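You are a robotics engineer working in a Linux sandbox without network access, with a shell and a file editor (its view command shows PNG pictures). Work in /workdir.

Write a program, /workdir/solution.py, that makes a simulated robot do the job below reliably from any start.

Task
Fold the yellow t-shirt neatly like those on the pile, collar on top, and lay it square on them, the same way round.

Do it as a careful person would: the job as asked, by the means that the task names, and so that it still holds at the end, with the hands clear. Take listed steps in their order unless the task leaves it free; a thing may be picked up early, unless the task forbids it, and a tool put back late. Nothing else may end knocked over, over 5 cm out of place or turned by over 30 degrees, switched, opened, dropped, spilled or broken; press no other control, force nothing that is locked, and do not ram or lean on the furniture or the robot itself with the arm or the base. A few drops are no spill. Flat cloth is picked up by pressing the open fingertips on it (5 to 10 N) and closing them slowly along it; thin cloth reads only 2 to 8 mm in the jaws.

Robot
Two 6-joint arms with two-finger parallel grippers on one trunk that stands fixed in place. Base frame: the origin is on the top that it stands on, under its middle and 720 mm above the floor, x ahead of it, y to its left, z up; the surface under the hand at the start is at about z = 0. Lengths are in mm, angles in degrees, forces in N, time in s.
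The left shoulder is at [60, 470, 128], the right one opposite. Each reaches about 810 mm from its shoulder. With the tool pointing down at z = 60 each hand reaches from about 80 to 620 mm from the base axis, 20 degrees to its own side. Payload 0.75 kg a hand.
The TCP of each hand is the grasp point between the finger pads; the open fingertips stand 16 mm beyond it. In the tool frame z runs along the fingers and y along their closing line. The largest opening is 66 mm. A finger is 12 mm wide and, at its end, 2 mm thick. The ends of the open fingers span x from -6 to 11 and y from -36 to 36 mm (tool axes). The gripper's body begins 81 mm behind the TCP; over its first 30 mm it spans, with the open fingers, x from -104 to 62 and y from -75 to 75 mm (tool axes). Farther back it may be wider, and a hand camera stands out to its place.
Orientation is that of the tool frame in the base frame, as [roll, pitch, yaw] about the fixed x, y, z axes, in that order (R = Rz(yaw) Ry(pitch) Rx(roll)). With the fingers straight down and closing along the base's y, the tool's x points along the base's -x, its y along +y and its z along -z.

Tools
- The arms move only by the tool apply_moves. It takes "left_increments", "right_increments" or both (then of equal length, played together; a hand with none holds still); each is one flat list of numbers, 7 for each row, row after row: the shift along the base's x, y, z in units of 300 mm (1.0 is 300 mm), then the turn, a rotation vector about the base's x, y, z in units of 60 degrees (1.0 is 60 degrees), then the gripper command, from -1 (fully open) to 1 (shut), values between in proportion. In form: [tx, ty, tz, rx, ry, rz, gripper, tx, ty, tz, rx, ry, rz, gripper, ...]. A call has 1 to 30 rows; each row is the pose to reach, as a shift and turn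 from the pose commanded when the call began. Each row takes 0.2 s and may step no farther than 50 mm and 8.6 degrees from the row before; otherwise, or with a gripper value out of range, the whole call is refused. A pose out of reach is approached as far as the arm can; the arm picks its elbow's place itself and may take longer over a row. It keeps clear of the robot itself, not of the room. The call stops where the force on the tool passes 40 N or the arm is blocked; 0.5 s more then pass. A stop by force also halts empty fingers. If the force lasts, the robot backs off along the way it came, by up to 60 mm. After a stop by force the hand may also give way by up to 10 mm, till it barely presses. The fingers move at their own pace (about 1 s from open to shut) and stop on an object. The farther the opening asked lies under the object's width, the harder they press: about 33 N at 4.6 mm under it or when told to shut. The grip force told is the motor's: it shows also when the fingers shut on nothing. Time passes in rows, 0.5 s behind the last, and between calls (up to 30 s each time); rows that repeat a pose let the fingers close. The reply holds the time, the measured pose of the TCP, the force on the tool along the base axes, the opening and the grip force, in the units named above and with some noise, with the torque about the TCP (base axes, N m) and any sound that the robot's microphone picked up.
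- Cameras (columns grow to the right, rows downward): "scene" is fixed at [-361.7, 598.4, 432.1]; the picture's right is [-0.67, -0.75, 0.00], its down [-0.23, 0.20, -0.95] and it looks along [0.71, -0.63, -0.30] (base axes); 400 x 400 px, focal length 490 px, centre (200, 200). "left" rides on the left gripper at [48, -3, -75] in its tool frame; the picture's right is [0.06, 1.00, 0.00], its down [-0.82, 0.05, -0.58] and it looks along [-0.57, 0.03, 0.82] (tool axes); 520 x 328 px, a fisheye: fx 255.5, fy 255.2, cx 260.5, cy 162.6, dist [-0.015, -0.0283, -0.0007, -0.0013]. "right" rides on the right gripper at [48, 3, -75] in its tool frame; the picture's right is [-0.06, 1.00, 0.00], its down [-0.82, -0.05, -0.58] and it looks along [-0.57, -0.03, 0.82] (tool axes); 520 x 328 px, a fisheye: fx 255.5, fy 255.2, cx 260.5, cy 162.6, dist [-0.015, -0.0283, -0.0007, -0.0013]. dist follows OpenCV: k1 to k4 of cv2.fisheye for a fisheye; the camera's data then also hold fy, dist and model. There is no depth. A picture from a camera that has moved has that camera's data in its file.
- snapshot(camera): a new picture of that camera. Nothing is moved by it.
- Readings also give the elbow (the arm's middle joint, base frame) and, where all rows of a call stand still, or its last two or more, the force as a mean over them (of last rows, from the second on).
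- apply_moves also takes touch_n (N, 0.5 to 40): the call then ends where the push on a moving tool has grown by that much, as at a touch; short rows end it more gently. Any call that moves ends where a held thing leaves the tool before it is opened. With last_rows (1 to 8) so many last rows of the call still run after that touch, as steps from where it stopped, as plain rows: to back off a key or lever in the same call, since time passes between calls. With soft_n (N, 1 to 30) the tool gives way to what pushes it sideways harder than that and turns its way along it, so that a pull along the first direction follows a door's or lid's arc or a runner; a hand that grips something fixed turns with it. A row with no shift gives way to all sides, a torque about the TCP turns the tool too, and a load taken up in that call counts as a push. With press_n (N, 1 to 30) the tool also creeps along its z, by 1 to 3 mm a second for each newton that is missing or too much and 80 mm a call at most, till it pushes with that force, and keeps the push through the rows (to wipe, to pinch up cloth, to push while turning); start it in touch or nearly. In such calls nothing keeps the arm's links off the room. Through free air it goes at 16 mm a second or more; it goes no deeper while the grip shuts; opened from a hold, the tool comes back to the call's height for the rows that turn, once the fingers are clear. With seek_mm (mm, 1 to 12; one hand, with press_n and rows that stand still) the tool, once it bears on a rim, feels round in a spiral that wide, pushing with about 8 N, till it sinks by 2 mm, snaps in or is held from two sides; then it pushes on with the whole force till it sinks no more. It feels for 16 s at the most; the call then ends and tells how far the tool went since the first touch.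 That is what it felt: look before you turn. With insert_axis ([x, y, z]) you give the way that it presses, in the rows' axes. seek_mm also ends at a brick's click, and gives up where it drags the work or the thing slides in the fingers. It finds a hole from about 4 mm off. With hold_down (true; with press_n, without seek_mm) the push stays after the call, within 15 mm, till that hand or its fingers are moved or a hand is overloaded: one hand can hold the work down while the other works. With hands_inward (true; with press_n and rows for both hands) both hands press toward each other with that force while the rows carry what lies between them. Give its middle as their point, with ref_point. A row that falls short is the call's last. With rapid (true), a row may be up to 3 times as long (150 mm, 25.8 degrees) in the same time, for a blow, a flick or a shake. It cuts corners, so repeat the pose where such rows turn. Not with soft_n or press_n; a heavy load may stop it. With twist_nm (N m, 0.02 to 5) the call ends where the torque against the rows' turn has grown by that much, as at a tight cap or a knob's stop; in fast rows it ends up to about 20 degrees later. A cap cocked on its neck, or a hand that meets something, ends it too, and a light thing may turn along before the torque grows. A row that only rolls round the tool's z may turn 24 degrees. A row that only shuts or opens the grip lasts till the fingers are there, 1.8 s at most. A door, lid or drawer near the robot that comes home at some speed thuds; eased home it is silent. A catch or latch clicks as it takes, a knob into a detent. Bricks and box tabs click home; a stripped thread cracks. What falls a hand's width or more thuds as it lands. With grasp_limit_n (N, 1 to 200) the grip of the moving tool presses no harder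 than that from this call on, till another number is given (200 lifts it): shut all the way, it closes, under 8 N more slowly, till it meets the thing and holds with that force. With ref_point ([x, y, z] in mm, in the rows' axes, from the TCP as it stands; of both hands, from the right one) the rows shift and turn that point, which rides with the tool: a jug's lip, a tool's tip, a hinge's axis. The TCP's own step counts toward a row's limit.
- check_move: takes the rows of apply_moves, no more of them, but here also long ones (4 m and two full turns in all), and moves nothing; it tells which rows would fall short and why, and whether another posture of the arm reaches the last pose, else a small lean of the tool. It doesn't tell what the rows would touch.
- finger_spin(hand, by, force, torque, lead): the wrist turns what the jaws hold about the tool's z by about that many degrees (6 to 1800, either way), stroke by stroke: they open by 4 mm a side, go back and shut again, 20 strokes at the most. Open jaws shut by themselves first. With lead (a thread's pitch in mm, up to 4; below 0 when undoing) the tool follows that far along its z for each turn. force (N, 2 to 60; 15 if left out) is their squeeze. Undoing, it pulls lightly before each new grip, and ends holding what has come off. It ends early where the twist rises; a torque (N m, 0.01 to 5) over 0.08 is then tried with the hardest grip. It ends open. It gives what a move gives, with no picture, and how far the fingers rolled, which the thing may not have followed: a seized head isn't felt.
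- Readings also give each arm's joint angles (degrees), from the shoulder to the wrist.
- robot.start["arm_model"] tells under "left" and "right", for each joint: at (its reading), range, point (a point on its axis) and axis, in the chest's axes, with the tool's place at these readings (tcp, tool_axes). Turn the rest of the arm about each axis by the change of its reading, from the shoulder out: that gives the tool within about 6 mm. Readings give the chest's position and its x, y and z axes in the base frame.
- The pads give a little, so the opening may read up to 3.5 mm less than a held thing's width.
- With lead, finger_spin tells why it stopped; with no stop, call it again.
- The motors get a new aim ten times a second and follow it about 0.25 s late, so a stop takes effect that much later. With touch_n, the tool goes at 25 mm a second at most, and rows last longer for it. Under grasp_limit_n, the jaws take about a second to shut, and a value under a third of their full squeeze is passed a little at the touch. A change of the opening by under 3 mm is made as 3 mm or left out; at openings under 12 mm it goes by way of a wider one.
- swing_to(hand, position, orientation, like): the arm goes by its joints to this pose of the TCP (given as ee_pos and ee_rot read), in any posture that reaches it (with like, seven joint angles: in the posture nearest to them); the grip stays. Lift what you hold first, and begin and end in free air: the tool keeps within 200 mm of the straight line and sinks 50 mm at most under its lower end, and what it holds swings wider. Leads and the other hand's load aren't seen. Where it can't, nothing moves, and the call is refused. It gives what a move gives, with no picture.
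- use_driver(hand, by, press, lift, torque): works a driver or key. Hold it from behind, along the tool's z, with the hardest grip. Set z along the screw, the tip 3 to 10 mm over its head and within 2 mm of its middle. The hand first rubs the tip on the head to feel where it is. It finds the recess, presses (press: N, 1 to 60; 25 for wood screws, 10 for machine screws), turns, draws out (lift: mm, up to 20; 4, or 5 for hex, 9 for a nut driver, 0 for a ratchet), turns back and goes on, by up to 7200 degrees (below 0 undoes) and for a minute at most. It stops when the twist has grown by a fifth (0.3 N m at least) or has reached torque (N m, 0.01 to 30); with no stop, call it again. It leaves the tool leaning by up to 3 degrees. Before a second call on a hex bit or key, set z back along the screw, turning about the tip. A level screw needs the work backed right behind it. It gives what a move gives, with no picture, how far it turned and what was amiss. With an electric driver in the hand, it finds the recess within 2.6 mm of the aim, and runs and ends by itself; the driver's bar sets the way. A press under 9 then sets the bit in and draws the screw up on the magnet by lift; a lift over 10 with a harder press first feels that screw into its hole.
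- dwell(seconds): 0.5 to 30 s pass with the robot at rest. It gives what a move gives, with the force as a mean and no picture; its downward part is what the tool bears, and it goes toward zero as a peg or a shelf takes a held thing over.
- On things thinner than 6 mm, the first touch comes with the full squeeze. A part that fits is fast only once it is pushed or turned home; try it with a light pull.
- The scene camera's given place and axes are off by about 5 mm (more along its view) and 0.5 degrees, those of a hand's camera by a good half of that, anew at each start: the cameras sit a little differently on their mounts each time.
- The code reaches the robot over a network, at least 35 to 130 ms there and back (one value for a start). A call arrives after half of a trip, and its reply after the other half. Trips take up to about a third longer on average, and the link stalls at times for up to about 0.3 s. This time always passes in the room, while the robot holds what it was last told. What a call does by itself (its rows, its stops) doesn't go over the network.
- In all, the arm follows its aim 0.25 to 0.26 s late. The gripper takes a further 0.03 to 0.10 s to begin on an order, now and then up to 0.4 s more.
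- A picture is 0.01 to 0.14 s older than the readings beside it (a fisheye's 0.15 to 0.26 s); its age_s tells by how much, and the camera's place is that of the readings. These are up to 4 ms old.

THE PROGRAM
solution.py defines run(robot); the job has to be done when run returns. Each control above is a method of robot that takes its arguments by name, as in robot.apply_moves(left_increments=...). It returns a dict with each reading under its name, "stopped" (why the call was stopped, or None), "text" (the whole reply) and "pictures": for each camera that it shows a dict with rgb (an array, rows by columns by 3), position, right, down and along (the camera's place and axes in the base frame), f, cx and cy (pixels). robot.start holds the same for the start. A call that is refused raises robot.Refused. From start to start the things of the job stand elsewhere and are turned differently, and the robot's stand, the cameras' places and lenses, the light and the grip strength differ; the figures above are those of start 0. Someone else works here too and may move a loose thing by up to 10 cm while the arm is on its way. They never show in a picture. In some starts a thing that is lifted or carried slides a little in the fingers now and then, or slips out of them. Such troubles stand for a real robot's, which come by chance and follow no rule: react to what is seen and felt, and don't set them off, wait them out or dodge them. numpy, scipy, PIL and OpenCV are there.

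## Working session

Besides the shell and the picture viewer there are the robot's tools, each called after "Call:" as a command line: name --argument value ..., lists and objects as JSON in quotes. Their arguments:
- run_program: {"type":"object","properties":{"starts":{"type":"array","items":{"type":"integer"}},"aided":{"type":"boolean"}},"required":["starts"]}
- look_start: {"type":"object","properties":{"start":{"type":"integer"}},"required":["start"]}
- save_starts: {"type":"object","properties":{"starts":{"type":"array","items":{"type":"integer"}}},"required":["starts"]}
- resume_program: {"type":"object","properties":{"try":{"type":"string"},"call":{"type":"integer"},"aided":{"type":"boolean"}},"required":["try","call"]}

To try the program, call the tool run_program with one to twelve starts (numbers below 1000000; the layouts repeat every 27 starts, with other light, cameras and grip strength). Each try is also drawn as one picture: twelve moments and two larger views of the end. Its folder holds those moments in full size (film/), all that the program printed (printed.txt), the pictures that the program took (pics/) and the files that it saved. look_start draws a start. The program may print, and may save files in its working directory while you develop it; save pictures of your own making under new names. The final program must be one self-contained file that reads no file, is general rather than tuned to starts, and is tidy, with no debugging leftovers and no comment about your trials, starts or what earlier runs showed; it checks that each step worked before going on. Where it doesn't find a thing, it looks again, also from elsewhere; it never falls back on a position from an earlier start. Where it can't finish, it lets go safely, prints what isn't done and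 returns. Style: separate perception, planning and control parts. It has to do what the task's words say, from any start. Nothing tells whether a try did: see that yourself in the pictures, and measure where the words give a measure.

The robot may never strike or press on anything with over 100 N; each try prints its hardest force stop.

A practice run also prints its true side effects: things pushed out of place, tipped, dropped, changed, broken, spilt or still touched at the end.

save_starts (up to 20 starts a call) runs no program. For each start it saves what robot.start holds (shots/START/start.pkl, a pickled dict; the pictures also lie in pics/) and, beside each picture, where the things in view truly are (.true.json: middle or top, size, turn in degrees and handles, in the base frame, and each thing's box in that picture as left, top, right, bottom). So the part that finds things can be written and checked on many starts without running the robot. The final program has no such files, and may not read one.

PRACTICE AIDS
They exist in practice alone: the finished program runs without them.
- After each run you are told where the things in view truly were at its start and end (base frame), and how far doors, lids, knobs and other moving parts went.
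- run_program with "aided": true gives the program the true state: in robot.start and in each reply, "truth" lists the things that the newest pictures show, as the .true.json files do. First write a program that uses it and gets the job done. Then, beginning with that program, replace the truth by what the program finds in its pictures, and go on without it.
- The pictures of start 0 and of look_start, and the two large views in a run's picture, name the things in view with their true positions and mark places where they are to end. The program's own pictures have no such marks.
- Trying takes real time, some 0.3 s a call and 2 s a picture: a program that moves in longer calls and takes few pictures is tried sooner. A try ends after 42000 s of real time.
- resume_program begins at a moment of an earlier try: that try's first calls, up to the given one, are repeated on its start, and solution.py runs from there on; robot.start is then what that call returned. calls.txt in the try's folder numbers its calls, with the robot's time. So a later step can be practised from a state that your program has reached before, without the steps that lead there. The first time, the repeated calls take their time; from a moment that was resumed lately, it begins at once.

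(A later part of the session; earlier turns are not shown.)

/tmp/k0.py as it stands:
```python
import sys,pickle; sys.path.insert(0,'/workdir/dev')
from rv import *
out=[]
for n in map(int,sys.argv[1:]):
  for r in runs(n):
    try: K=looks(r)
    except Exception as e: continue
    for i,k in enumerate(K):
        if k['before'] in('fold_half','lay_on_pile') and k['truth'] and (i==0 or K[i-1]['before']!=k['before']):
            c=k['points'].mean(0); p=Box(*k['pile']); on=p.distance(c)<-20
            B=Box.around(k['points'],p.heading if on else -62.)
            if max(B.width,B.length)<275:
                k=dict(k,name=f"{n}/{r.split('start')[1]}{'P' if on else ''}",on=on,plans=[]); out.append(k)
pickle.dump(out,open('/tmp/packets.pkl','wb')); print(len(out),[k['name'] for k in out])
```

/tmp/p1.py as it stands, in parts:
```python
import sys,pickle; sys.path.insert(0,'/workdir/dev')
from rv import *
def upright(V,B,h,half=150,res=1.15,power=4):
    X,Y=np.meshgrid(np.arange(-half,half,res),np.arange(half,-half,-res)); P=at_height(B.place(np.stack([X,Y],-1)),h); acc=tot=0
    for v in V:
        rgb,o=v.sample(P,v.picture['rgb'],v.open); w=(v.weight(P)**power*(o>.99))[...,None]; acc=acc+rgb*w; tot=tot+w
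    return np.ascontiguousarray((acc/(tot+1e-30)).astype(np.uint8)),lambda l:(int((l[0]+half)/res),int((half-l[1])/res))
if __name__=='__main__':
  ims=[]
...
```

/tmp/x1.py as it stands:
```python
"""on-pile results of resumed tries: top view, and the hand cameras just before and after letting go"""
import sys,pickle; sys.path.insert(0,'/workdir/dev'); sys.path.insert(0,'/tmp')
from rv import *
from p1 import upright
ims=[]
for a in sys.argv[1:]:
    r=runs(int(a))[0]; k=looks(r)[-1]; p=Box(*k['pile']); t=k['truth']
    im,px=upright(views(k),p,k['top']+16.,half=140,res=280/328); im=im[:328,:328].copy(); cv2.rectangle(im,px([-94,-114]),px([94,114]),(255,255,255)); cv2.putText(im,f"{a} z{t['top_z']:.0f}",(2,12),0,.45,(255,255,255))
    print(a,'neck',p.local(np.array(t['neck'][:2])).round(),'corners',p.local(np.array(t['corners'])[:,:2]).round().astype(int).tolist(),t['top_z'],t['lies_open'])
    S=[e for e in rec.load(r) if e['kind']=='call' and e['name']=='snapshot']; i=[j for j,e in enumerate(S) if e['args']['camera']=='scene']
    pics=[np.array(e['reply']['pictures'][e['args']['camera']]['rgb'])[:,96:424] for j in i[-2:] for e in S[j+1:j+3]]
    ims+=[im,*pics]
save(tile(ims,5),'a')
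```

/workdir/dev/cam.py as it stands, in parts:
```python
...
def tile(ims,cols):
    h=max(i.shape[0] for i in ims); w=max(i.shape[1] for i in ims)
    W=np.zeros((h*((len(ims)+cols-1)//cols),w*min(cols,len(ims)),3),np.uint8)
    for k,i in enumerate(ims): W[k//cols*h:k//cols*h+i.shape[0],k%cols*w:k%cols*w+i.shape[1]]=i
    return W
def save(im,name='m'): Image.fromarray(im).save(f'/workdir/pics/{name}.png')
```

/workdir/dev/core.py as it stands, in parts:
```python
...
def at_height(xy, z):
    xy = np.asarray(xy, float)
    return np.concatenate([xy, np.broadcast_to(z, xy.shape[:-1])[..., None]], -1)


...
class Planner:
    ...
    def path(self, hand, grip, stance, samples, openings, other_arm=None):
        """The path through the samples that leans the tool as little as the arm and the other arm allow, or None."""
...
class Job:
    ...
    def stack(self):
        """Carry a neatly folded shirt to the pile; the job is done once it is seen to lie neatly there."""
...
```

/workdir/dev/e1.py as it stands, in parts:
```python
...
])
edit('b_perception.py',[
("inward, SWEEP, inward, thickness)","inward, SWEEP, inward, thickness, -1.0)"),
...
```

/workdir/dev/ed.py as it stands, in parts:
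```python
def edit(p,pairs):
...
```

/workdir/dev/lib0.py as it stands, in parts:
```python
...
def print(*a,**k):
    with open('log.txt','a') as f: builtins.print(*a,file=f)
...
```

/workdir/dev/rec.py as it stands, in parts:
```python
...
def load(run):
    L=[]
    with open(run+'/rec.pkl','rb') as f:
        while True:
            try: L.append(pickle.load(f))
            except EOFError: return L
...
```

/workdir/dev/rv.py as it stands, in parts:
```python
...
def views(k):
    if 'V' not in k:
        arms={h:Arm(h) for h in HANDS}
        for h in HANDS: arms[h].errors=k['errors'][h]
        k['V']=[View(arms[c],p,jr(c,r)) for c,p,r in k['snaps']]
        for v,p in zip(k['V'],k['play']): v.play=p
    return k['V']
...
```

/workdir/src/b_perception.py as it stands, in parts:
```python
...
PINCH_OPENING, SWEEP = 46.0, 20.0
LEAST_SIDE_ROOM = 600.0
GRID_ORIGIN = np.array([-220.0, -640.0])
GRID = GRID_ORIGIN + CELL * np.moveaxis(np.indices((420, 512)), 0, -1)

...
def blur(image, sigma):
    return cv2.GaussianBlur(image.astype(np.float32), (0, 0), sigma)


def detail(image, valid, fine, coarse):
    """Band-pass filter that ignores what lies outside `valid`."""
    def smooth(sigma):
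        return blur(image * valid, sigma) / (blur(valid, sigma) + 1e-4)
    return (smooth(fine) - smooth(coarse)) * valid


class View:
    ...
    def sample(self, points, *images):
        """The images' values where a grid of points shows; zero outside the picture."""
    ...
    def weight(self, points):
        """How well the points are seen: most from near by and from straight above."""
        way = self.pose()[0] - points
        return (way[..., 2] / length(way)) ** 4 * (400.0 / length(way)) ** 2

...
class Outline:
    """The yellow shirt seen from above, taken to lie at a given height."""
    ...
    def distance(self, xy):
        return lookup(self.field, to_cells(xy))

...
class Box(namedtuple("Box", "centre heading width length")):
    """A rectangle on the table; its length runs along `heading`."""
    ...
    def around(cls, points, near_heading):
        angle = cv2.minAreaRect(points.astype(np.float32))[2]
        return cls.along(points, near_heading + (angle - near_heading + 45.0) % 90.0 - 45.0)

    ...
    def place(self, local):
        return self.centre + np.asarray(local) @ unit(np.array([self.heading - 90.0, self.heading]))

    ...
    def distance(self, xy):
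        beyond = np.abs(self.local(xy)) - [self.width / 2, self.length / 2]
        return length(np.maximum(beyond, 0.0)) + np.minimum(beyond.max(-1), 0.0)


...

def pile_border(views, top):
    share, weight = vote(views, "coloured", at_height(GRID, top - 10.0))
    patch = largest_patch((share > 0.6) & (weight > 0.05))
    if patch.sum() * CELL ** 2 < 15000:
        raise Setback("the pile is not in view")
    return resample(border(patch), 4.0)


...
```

```bash
cd /workdir; for n in 030 031; do grep -v "shift\|STEP" runs/${n}_start43/log.txt | cut -c1-150 | sed -n '1p;4,5p;9,10p'; done; python3 /tmp/x1.py 29 30 31
```

```text
CFG {'BELOW': 78.0, 'STRETCH': 4.0}
  [11] t=292.0 real 26 l [444.5  56.9  27.6] F[ 2.9 -1.4  9.7] w7.9 r [346.4  15.5  23.3] F[-1.8 -3.2  7.9] w7.2 
  [15] t=295.5 real 135 l [  77.3 -148.   194.2] F[ 1.1  7.  -3.3] w7.2 r [ 105.1 -262.3  196.3] F[2.  4.8 0.1] w6.2 
ON PILE [4.3 1.3 0.9] 186x208 f0.90 g3/11 s3.4 None
PLACE OK
CFG {'BELOW': 78.0, 'WIDEST': 30.0, 'COMB': 24.0}
  [11] t=292.7 real 42 l [445.   57.7  27.6] F[ 3.5 -2.1  8.8] w8.2 r [349.4  14.9  23.3] F[-0.4 -1.4  7.5] w8.4 
  [15] t=296.3 real 160 l [  77.8 -149.2  193. ] F[ 0.9  8.2 -3.2] w7.2 r [ 104.5 -259.7  195.9] F[1.7 2.9 0.4] w7.7 
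ON PILE [4.7 1.9 1.3] 186x210 f0.90 g3/9 s4.9 None
PLACE OK
29 neck [-11.  96.] corners [[70, 98], [-64, 112], [-85, -103], [89, -96]] 88.0 0.25
30 neck [-10.  91.] corners [[76, 94], [-76, 89], [-81, -100], [95, -93]] 91.0 0.24
31 neck [-10.  93.] corners [[85, 89], [-74, 94], [-80, -100], [95, -97]] 85.0 0.25
```

View /workdir/pics/a.png

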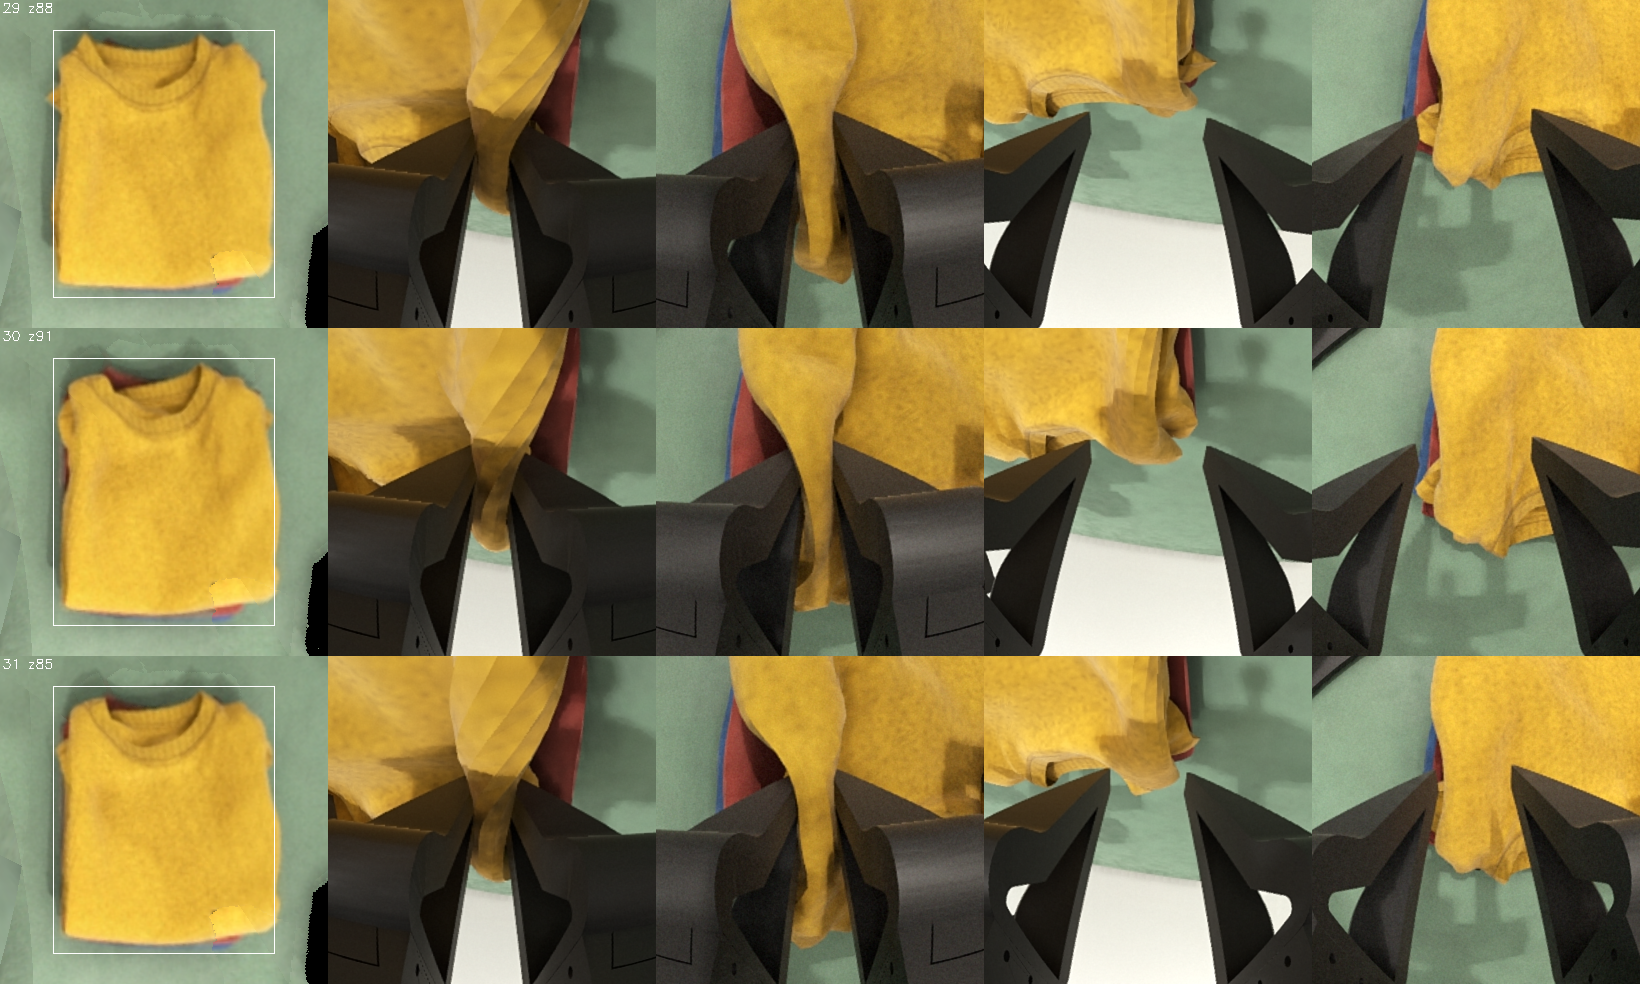

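```bash
cd /workdir; ls runs/031_start43/film; python3 -c "
from PIL import Image; im=Image.open('runs/031_start43/film.png'); print(im.size); w,h=im.size; im.crop((0,h-h*2//5,w,h)).save('pics/a.png')"
```

```text
00_277s.png
01_292s.png
02_292s.png
03_293s.png
04_293s.png
05_296s.png
06_296s.png
07_298s.png
08_298s.png
09_300s.png
10_300s.png
11_316s.png
(1280, 1000)
```

View /workdir/pics/a.png

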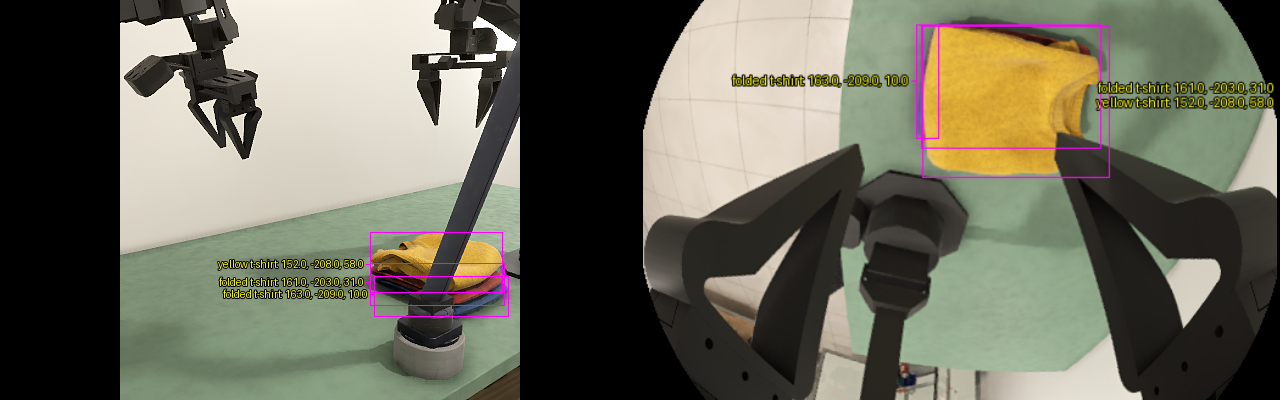

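```bash
cd /workdir; cat > /tmp/hm.py <<'E'
import sys,pickle,time; sys.path.insert(0,'/workdir/dev'); sys.path.insert(0,'/tmp')
from rv import *
from p1 import upright
def heights(V,B,bed,half=130,res=1.5):
    X,Y=np.meshgrid(np.arange(-half,half,res),np.arange(half,-half,-res)); XY=B.place(np.stack([X,Y],-1)); Z=np.arange(0,76,2.); C=[]
    V=sorted(V,key=lambda v:-v.weight(at_height(B.centre,bed+20)))[:6]
    for z in Z:
        P=at_height(XY,bed+z); G=[];W=[]
        for v in V:
            im,ok=v.sample(P,v.brightness,v.yellow&v.open); ok=(ok>.99).astype(np.float32); g=detail(im,ok,.8,3.); g=g/np.sqrt(blur(g*g,5.)+1e-6); G.append(g); W.append(ok*v.weight(P)**.5)
        G,W=np.array(G),np.array(W); s=(G*W).sum(0); C.append(blur(s*s-((G*W)**2).sum(0),5.)/(blur(W.sum(0)**2-(W*W).sum(0),5.)+1e-3))
    C=np.array(C); return Z[C.argmax(0)],C.max(0),XY
if __name__=='__main__':
  K=pickle.load(open('/tmp/packets.pkl','rb')); ims=[]
  for k in K:
    if k['on']!=bool(int(sys.argv[1])): continue
    V=views(k); p=Box(*k['pile']); bed=k['top']+4 if k['on'] else 0.; B=Box.around(k['points'],p.heading if k['on'] else -62.)
    H,c,XY=heights(V,B,bed); m=(B.distance(XY)<-12)&(c>.12)
    im=cv2.applyColorMap(np.clip(H*4,0,255).astype(np.uint8),cv2.COLORMAP_JET)[...,::-1]*m[...,None]; im=np.ascontiguousarray(im.astype(np.uint8))
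    cv2.putText(im,f"{k['name']} z{k['truth']['top_z']-bed:.0f}",(2,10),0,.38,(255,255,255)); print(k['name'],k['truth']['top_z']-bed,np.percentile(H[m],[5,25,50,75,95]),round(m.mean(),2))
    ims+=[upright(V,B,bed+20,130,1.5)[0],im]
  save(tile(ims,8),'a')
E
python3 /tmp/hm.py 0
```

```text
28/28 41.0 [ 8. 20. 26. 32. 68.] 0.56
28/29 47.0 [ 6. 18. 28. 34. 42.] 0.49
28/31 41.0 [ 6. 22. 26. 32. 44.] 0.53
28/31 50.0 [ 6. 20. 30. 38. 72.] 0.48
28/35 37.0 [10. 22. 28. 30. 50.] 0.52
28/35 41.0 [18. 24. 30. 34. 38.] 0.47
28/38 40.0 [16. 22. 26. 32. 40.] 0.47
28/40 38.0 [ 8. 22. 26. 32. 36.] 0.55
28/40 65.0 [ 6. 20. 28. 36. 52.] 0.51
28/41 38.0 [12. 20. 28. 34. 54.] 0.52
28/42 46.0 [12. 20. 26. 32. 42.] 0.54
28/43 41.0 [10. 26. 30. 34. 40.] 0.44
28/43 41.0 [10. 24. 30. 34. 40.] 0.46
28/48 59.0 [ 6. 18. 28. 38. 50.] 0.53
28/48 40.0 [12. 24. 30. 34. 38.] 0.5
28/49 47.0 [ 4. 20. 32. 38. 74.] 0.49
```

View /workdir/pics/a.png

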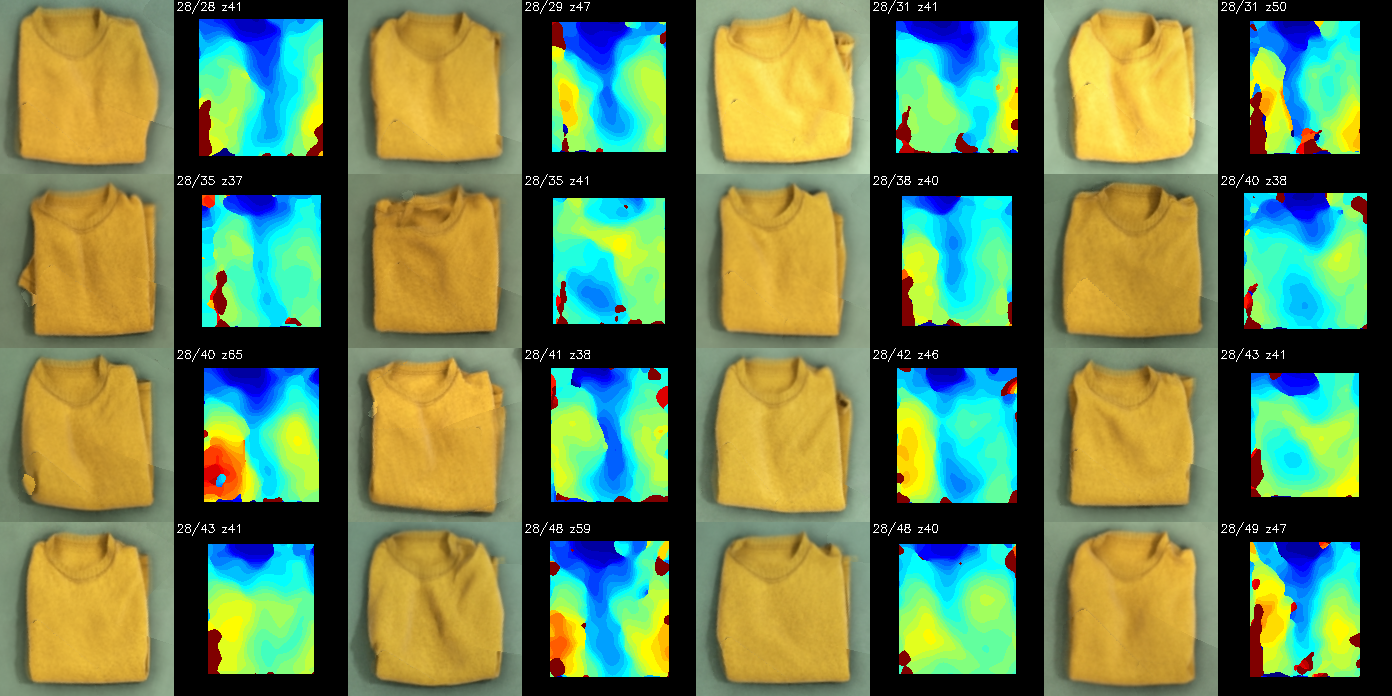

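```bash
cd /workdir; cat > /tmp/e33.py <<'E'
import sys; sys.path.insert(0,'/workdir/dev')
from ed import edit
edit('b_perception.py',[
('''def pile_border(views, top):''','''def loft(views, box, bed):
    """How high the yellow cloth's lumps stand over its bed, by the heights at which the views of its knit agree."""
    x, y = box.width / 2 - 18.0, box.length / 2 - 25.0
    patch = box.place(np.moveaxis(np.mgrid[-x:x:1.5, -y:y:1.5], 0, -1))

    def agreement(height):
        points, grains, weights = at_height(patch, bed + height), [], []
        for view in views:
            image, valid = view.sample(points, view.brightness, view.yellow & view.open)
            grain = detail(image, valid > 0.99, 0.8, 3.0)
            weights.append((valid > 0.99) * view.weight(points) ** 0.5)
            grains.append(weights[-1] * grain / np.sqrt(blur(grain ** 2, 5.0) + 1e-6))
        products = [blur(np.sum(parts, 0) ** 2 - np.sum(np.square(parts), 0), 7.0) for parts in (grains, weights)]
        return products[0] / (products[1] + 1e-3)

    heights = np.arange(4.0, 80.0, 2.0)
    scores = np.array([agreement(height) for height in heights])
    return np.percentile(heights[scores.argmax(0)] * (scores.max(0) > CLEAR_AGREEMENT), 96)


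def pile_border(views, top):'''),
('LEAST_SIDE_ROOM = 600.0\n','LEAST_SIDE_ROOM = 600.0\nCLEAR_AGREEMENT = 0.2\n'),
])
E
python3 /tmp/e33.py; python3 dev/build.py; python3 /tmp/k0.py 26 27 28 29 30 31 >/dev/null; cat > /tmp/k8.py <<'E'
import sys,pickle,time; sys.path.insert(0,'/workdir/dev'); sys.path.insert(0,'/tmp')
from rv import *
import core
from multiprocessing import Pool
K=pickle.load(open('/tmp/packets.pkl','rb'))
def one(k):
    V=views(k); p=Box(*k['pile']); bed=k['top'] if k['on'] else 0.; o=Outline(V,bed+14.); B=Box.around(o.points,p.heading if k['on'] else -62.); r=[]; t=time.time()
    for c in(.1,.15,.2,.3): core.CLEAR_AGREEMENT=c; r.append(loft(V,B,bed))
    return k['on'],k['truth']['top_z']-42*k['on'],k['name'],r,round((time.time()-t)/4,1),k['top']
with Pool(2) as P: R=P.map(one,K)
for r in sorted(R): print(r[2].ljust(7),r[1],np.array(r[3]),r[4],r[5])
E
python3 /tmp/k8.py
```

```text
28/35   37.0 [56. 56. 56. 56.] 0.9 38.0
28/40   38.0 [34. 34. 34. 34.] 0.9 41.0
28/41   38.0 [36. 36. 36. 36.] 0.9 41.0
26/16   39.0 [38. 38. 38. 38.] 0.6 38.0
27/19   39.0 [38. 38. 38. 38.] 0.5 38.0
26/18   40.0 [38. 38. 38. 38.] 0.5 38.0
26/26   40.0 [38. 38. 38. 38.] 0.5 41.0
27/12   40.0 [38. 38. 38. 38.] 0.5 38.0
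28/38   40.0 [38. 38. 38. 38.] 0.9 38.0
28/48   40.0 [38. 38. 38. 38.] 0.9 41.0
28/28   41.0 [38. 38. 38. 38.] 1.0 38.0
28/31   41.0 [38. 38. 38. 38.] 0.9 38.0
28/35   41.0 [38. 38. 38. 38.] 0.8 38.0
28/43   41.0 [36. 36. 36. 36.] 0.8 38.0
28/43   41.0 [40. 40. 40. 40.] 0.9 38.0
26/0    42.0 [38. 38. 38. 38.] 0.5 38.0
27/9    43.0 [42. 42. 42. 42.] 0.5 38.0
26/24   44.0 [42. 42. 42. 42.] 1.0 41.0
26/9    44.0 [42. 42. 42. 42.] 0.5 38.0
26/26   45.0 [38. 38. 38. 38.] 0.6 41.0
28/42   46.0 [42. 42. 42. 42.] 0.9 38.0
28/29   47.0 [44. 44. 44. 44.] 0.9 38.0
28/49   47.0 [46. 46. 46. 46.] 0.9 38.0
26/2    50.0 [40. 40. 40. 40.] 0.5 38.0
28/31   50.0 [46. 46. 46. 46.] 0.9 38.0
26/4    52.0 [42. 42. 42. 42.] 0.5 38.0
26/6    52.0 [50. 50. 50. 50.] 0.5 38.0
26/16   59.0 [48. 48. 48. 48.] 0.6 38.0
28/48   59.0 [48. 48. 48. 48.] 0.9 41.0
27/7    62.0 [48. 48. 48. 46.] 0.6 38.0
28/40   65.0 [52. 52. 52. 52.] 0.9 41.0
27/12P  39.0 [42. 42. 42. 42.] 1.2 38.0
28/48P  41.0 [38. 38. 38. 38.] 1.7 41.0
27/9P   42.0 [42. 42. 42. 42.] 1.2 38.0
26/18P  43.0 [46. 46. 46. 44.] 1.4 38.0
28/31P  43.0 [42. 42. 42. 42.] 1.6 38.0
31/43P  43.0 [44. 44. 44. 44.] 0.9 38.0
26/2P   45.0 [48. 48. 48. 48.] 1.2 38.0
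26/11P  46.0 [46. 46. 46. 46.] 1.2 38.0
28/40P  46.0 [66. 66. 66. 66.] 1.0 41.0
28/43P  46.0 [46. 46. 46. 46.] 0.8 38.0
29/43P  46.0 [46. 46. 46. 46.] 0.9 38.0
28/28P  47.0 [76. 76. 76. 76.] 0.9 38.0
28/43P  47.0 [48. 48. 48. 48.] 0.9 38.0
30/43P  49.0 [46. 46. 46. 46.] 0.8 38.0
27/7P   50.0 [68. 68. 68. 68.] 2.1 38.0
28/42P  50.0 [48. 48. 48. 48.] 0.9 38.0
26/1P   51.0 [44. 44. 44. 44.] 1.3 41.0
28/29P  51.0 [52. 52. 52. 52.] 0.8 38.0
28/48P  52.0 [50. 50. 50. 50.] 2.1 41.0
28/38P  53.0 [54. 54. 54. 54.] 0.9 38.0
28/31P  55.0 [54. 54. 54. 54.] 0.8 38.0
28/40P  61.0 [54. 54. 54. 54.] 0.9 41.0
26/6P   63.0 [62. 62. 62. 62.] 1.2 38.0
27/19P  63.0 [78. 78. 78. 72.] 1.1 38.0
28/41P  74.0 [68. 68. 64. 58.] 1.7 41.0
```

```bash
cd /workdir; wc -l src/*.py; cat src/f_job.py
```

```text
  193 src/a_geometry.py
  444 src/b_perception.py
  190 src/c_shape.py
  393 src/d_planning.py
  206 src/e_control.py
  243 src/f_job.py
   64 src/z_a.py
   32 src/z_p.py
   16 src/z_r.py
 1781 total

# ---------------------------------------------------------------------------
# The job
# ---------------------------------------------------------------------------

STEP_LIMIT = 50


class Job:
    """Looks at the shirt, checks the last step, and has the hands do the next."""

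    TAPER, COMB, STRETCH, WIDEST, BELOW, LONGER = 1.5, 18.0, 0.0, 46.0, 74.0, 12.0

    def __init__(self, robot):
        self.room = Room()
        self.hands = Hands(robot, self.room)
        self.stage = self.survey
        self.reference = self.placement = None
        self.shapes, self.held, self.misses = [], [], []
        self.lays = self.tries = 0

    def enter(self, stage):
        self.stage, self.tries = stage, 0

    def require(self, condition, trouble):
        """Begin anew with spreading the shirt unless the condition holds."""
        if not condition:
            self.enter(self.spread)
            raise Setback(trouble)

    # Looking

    def survey(self):
        self.hands.bend_elbows()
        views = self.hands.views(LOOK + LOOK_AGAIN + SURVEY)
        calibrate(self.hands.arms, views)
        self.reference = table_texture(views)
        self.room.walls = find_walls(views)
        self.room.pile, self.room.pile_top = find_pile(views)
        self.placement = choose_placement(self.room, self.room.pile.width)
        self.enter(self.spread)

    def views(self, stations):
        views = self.hands.views(stations)
        for view in views:
            register(view, self.reference)
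        return views

    def outline(self, views, thickness):
        """The shirt's outline, on the table or on the pile."""
        outline = Outline(views, thickness)
        bed = float(self.room.surface(outline.centre))
        return Outline(views, bed + thickness) if bed else outline

    def look(self, thickness, stations=LOOK):
        """See where the pile and the shirt lie now; where the shirt is not all seen, look from elsewhere too."""
        views = self.views(stations)
        pile = follow_pile(views, self.room.pile, self.room.pile_top) or self.room.pile
        moved, self.room.pile = length(pile.centre - self.room.pile.centre) > 20.0, pile
        if moved:
            self.placement = choose_placement(self.room, pile.width)
        try:
            outline = self.outline(views, thickness)
            if outline.poorly_seen < 0.02:
                return outline
        except Setback:
            pass
        return self.outline(views + self.views(LOOK_AGAIN), thickness)

    # Moving the cloth

    def attempt(self, outline, options):
        """Carry out the first of the options, pairs of grips and ways, that the hands can reach."""
        for grips, ways in options:
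            spots = np.array([grip.point for grip in grips.values()])
            if sum(length(spots[:, None] - miss).min(1).max() < 25.0 for miss in self.misses) >= 2:
                continue
            try:
                plan = self.hands.planner.carry(grips, ways)
            except Unreachable:
                continue
            self.misses.append(spots)
            self.hands.carry(plan, outline)
            self.misses.clear()
            return [way[-1].point for way in ways.values()]
        self.misses.clear()
        raise Unreachable("the hands cannot reach the shirt as it lies")

    def drag(self, outline, corners):
        """Hang the shirt from one corner and trail it out on the table."""
        self.held = self.attempt(outline, (
            ({"left": grip}, {"left": dragging(self.room, grip, grip.inward + 180.0 + swerve, more)})
            for grip in map(outline.grip, corners)
            for swerve in (0.0, -45.0, 45.0, -90.0, 90.0) for more in (0.0, 360.0, -360.0)))
        self.lays = 0

    def lay_by_ends(self, outline, corners):
        """Hold the shirt by two corners, and lay it out away from the robot."""
        grips = dict(zip(HANDS, sorted(map(outline.grip, corners), key=lambda grip: -grip.point[1])))
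        gap = min(length(grips["left"].point - grips["right"].point) + 10.0, SLEEVE_GAP)
        pile_side = max(self.room.pile.place([side * self.room.pile.width / 2, self.room.pile.length / 2])[1]
                        for side in (1, -1))
        middle = np.array([min(self.room.wall_distance(np.array([300.0, 0.0])) + 225.0, 590.0),
                           np.clip(pile_side + 185.0, 70.0, 130.0)])
        ends = {hand: middle + [0.0, SIDE[hand] * gap / 2] for hand in HANDS}
        closings = {hand: -15.0 * SIDE[hand] for hand in HANDS}
        self.held = self.attempt(outline, ((grips, laying(self.room, grips, ends, 0.0, SLEEVE_HANG, drag, closings))
                                           for drag in (90.0, 40.0, 0.0)))

    def lay_by_hem(self, outline, hem):
        """Hold the shirt by its hem corners and lay it in its place; the other side up, unless it lies there already."""
        frame, turning = self.placement.frame, bool(self.held)
        sides = {hand: -SIDE[hand] if turning else SIDE[hand] for hand in HANDS}
        grips = {hand: outline.edge_grip(Corner(hem.corners[side], hem.axis + side * 45.0), hem.axis + side * 45.0,
                                         hem.axis) for hand, side in sides.items()}
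        gap = length(swept(grips["left"]) - swept(grips["right"])) + hem.slack + 2.0
        ends = {hand: frame.place([SIDE[hand] * gap / 2, HEM[1] + 25.0]) for hand in HANDS}
        self.attempt(outline, ((grips, laying(self.room, grips, ends, frame.heading + 180.0, HEM_HANG - 10.0, drag,
                                              flipped=float(turning))) for drag in (70.0, 45.0, 20.0, -10.0)))
        self.held = []

    def fold_side(self, outline, frame, fold, sleeve, hem):
        """Roll a side over the fold line: the left hand takes the sleeve, the right one the hem."""
        side, along = round(unit(fold[0])[0]), frame.local(outline.points)[:, 1]
        toward = frame.heading + 90.0 * side
        sleeves = [outline.edge_grip(outline.outermost(toward + 180.0, along > 60.0), toward, toward)]
        hems = [outline.edge_grip(outline.outermost(toward + 135.0 * side, along < 0.0),
                                  frame.heading + side * 45.0, toward)]
        hems += [outline.edge_grip(outline.outermost(toward + 180.0, np.abs(along - level) < 6.0), toward, toward)
                 for level in np.maximum(HEM[1], along.min() - 10.0) + np.array([35.0, 55.0, 75.0])]
        options = [{hand: grip for hand, grip in zip(HANDS, pair) if grip}
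                   for pair in itertools.product(sleeves if sleeve else [None], hems if hem else [None])]
        self.attempt(outline, ((grips, {hand: folding(grip, frame, fold) for hand, grip in grips.items()})
                               for grips in options))

    def fold_half(self, outline, strip):
        """Take the strip by its shoulders and lay them on its hem."""
        grips = {hand: outline.shoulder_grip(strip, SIDE[hand]) for hand in HANDS}
        self.attempt(outline, [(grips, {hand: halving(grip, strip, self.room.pile.length + self.LONGER)
                                        for hand, grip in grips.items()})])

    def lay_on_pile(self, outline, packet):
        """Take the folded shirt by both sides, and lay it on the pile."""
        grips = {hand: outline.side_grip(packet, -SIDE[hand], self.BELOW + 10.0 * len(self.misses)) for hand in HANDS}
        self.attempt(outline, ((grips, stacking(self.room, grips, packet, dodge, comb, self.STRETCH, self.WIDEST))
                               for dodge in (0.0, 15.0, 30.0) for comb in (self.COMB, 0.0)))

    # The stages

    def spread(self):
        """Take the next step toward a shirt that lies flat and face down in its place."""
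        outline = self.look(3.0)
        shape = self.placement.fitted(outline)
        frame = shape.frame
        if shape.misfit(outline) > SHIRT_FITS or abs(wrap(frame.heading - self.placement.frame.heading)) > 12.0:
            hem = self.lays < 6 and (spread_hem(outline) or trailing_hem(outline, self.held))
            pair = self.lays < 3 and far_pair(outline, self.held)
        elif neckline_strength(outline.views, "yellow", frame.place([0.0, COLLAR[1]]), frame.heading, 3.0) > FRONT_SEAM:
            # Face up: drawn out by its far side, the shirt comes to lie so that it can be turned over.
            hem, pair = None, [outline.outermost(frame.heading - turn) for turn in (75.0, 135.0)]
            self.lays = 0
        else:
            self.shapes, self.held = [shape], []
            self.enter(self.fold_sides)
            return self.fold_sides(outline)
        self.lays += 1
        for lay, corners in [(self.lay_by_hem, hem), (self.lay_by_ends, pair)]:
            if corners:
                with contextlib.suppress(Unreachable):
                    return lay(outline, corners)

        def awkwardness(corner):
            return (corner.angle + 0.8 * abs(wrap(outward("left", outline.centre) - corner.inward))
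                    + 200.0 * any(length(corner.point - point) < 100.0 for point in self.held))

        return self.drag(outline, sorted(outline.corners(), key=awkwardness))

    def fold_sides(self, outline=None):
        """Fold in the far side and then the near one, until nothing stands out.

        The strip is made a little wider at its hem, so that a pinch at the folded shirt's side gets both halves.
        """
        outline = outline or self.look(6.0)
        shape = min((shape.fitted(outline) for shape in self.shapes), key=lambda shape: shape.misfit(outline))
        self.shapes, points = [shape], shape.frame.local(outline.points)
        half = self.room.pile.width / 2
        near = np.clip(2 * half - shape.folds[0][1], half - 18.0, half + 18.0) if shape.folds else half
        for index, fold in enumerate([(self.TAPER, half), (180.0 - self.TAPER, near)]):
            outside = points[beyond_fold(points, *fold)[0][:, 0] > 25.0, 1]
            sleeve, hem = (outside > 0.0).any(), (outside < -100.0).any()
            if sleeve or hem:
                self.tries += 1
                self.require(self.tries <= 5, "the sides do not stay folded")
                if index == len(shape.folds):
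                    self.shapes.append(shape.folded_along(fold))
                return self.fold_side(outline, shape.frame, fold, sleeve, hem)
        self.enter(self.halve)
        self.halve(outline)

    def halve(self, outline=None):
        outline = outline or self.look(8.0)
        strip = outline.long_box(self.shapes[0].frame.heading)
        self.require(strip.length > 380.0 and strip.width < self.room.pile.width + 45.0,
                     "the folded sides do not make a straight strip")
        self.fold_half(outline, strip)
        self.enter(self.stack)

    def stack(self):
        """Carry a neatly folded shirt to the pile; the job is done once it is seen to lie neatly there."""
        outline = self.look(14.0, LOOK + self.hands.stations_over(self.room.pile))
        arrived = bool(self.room.surface(outline.centre))
        toward = self.room.pile.heading if arrived else self.shapes[0].frame.heading + 180.0
        packet = Packet(outline, toward, self.room.pile)
        flaw = (packet.fold_flaw() or packet.place_flaw()) if arrived else packet.fold_flaw(leeway=1.3)
        if flaw:
            print("Starting again:", flaw)
            self.enter(self.spread)
            self.drag(outline, [outline.outermost(packet.box.heading + turn) for turn in (0.0, 45.0, -45.0)])
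        elif arrived:
            self.hands.travel({})
            self.enter(None)
        else:
            self.lay_on_pile(outline, packet.box)

    def step(self):
        """Run the present stage. After a setback the hands let go, so that the next step starts with a new look."""
        try:
            return self.stage()
        except (Setback, self.hands.robot.Refused) as trouble:
            print("Setback:", trouble)
            if isinstance(trouble, Unreachable):
                self.enter(self.spread)
        self.hands.let_go()


def run(robot):
    job = Job(robot)
    for _ in range(STEP_LIMIT):
        job.step()
        if job.stage is None:
            print("The yellow t-shirt lies folded on the pile.")
            return
    print("Not done: the yellow t-shirt does not lie neatly folded on the pile.")
```

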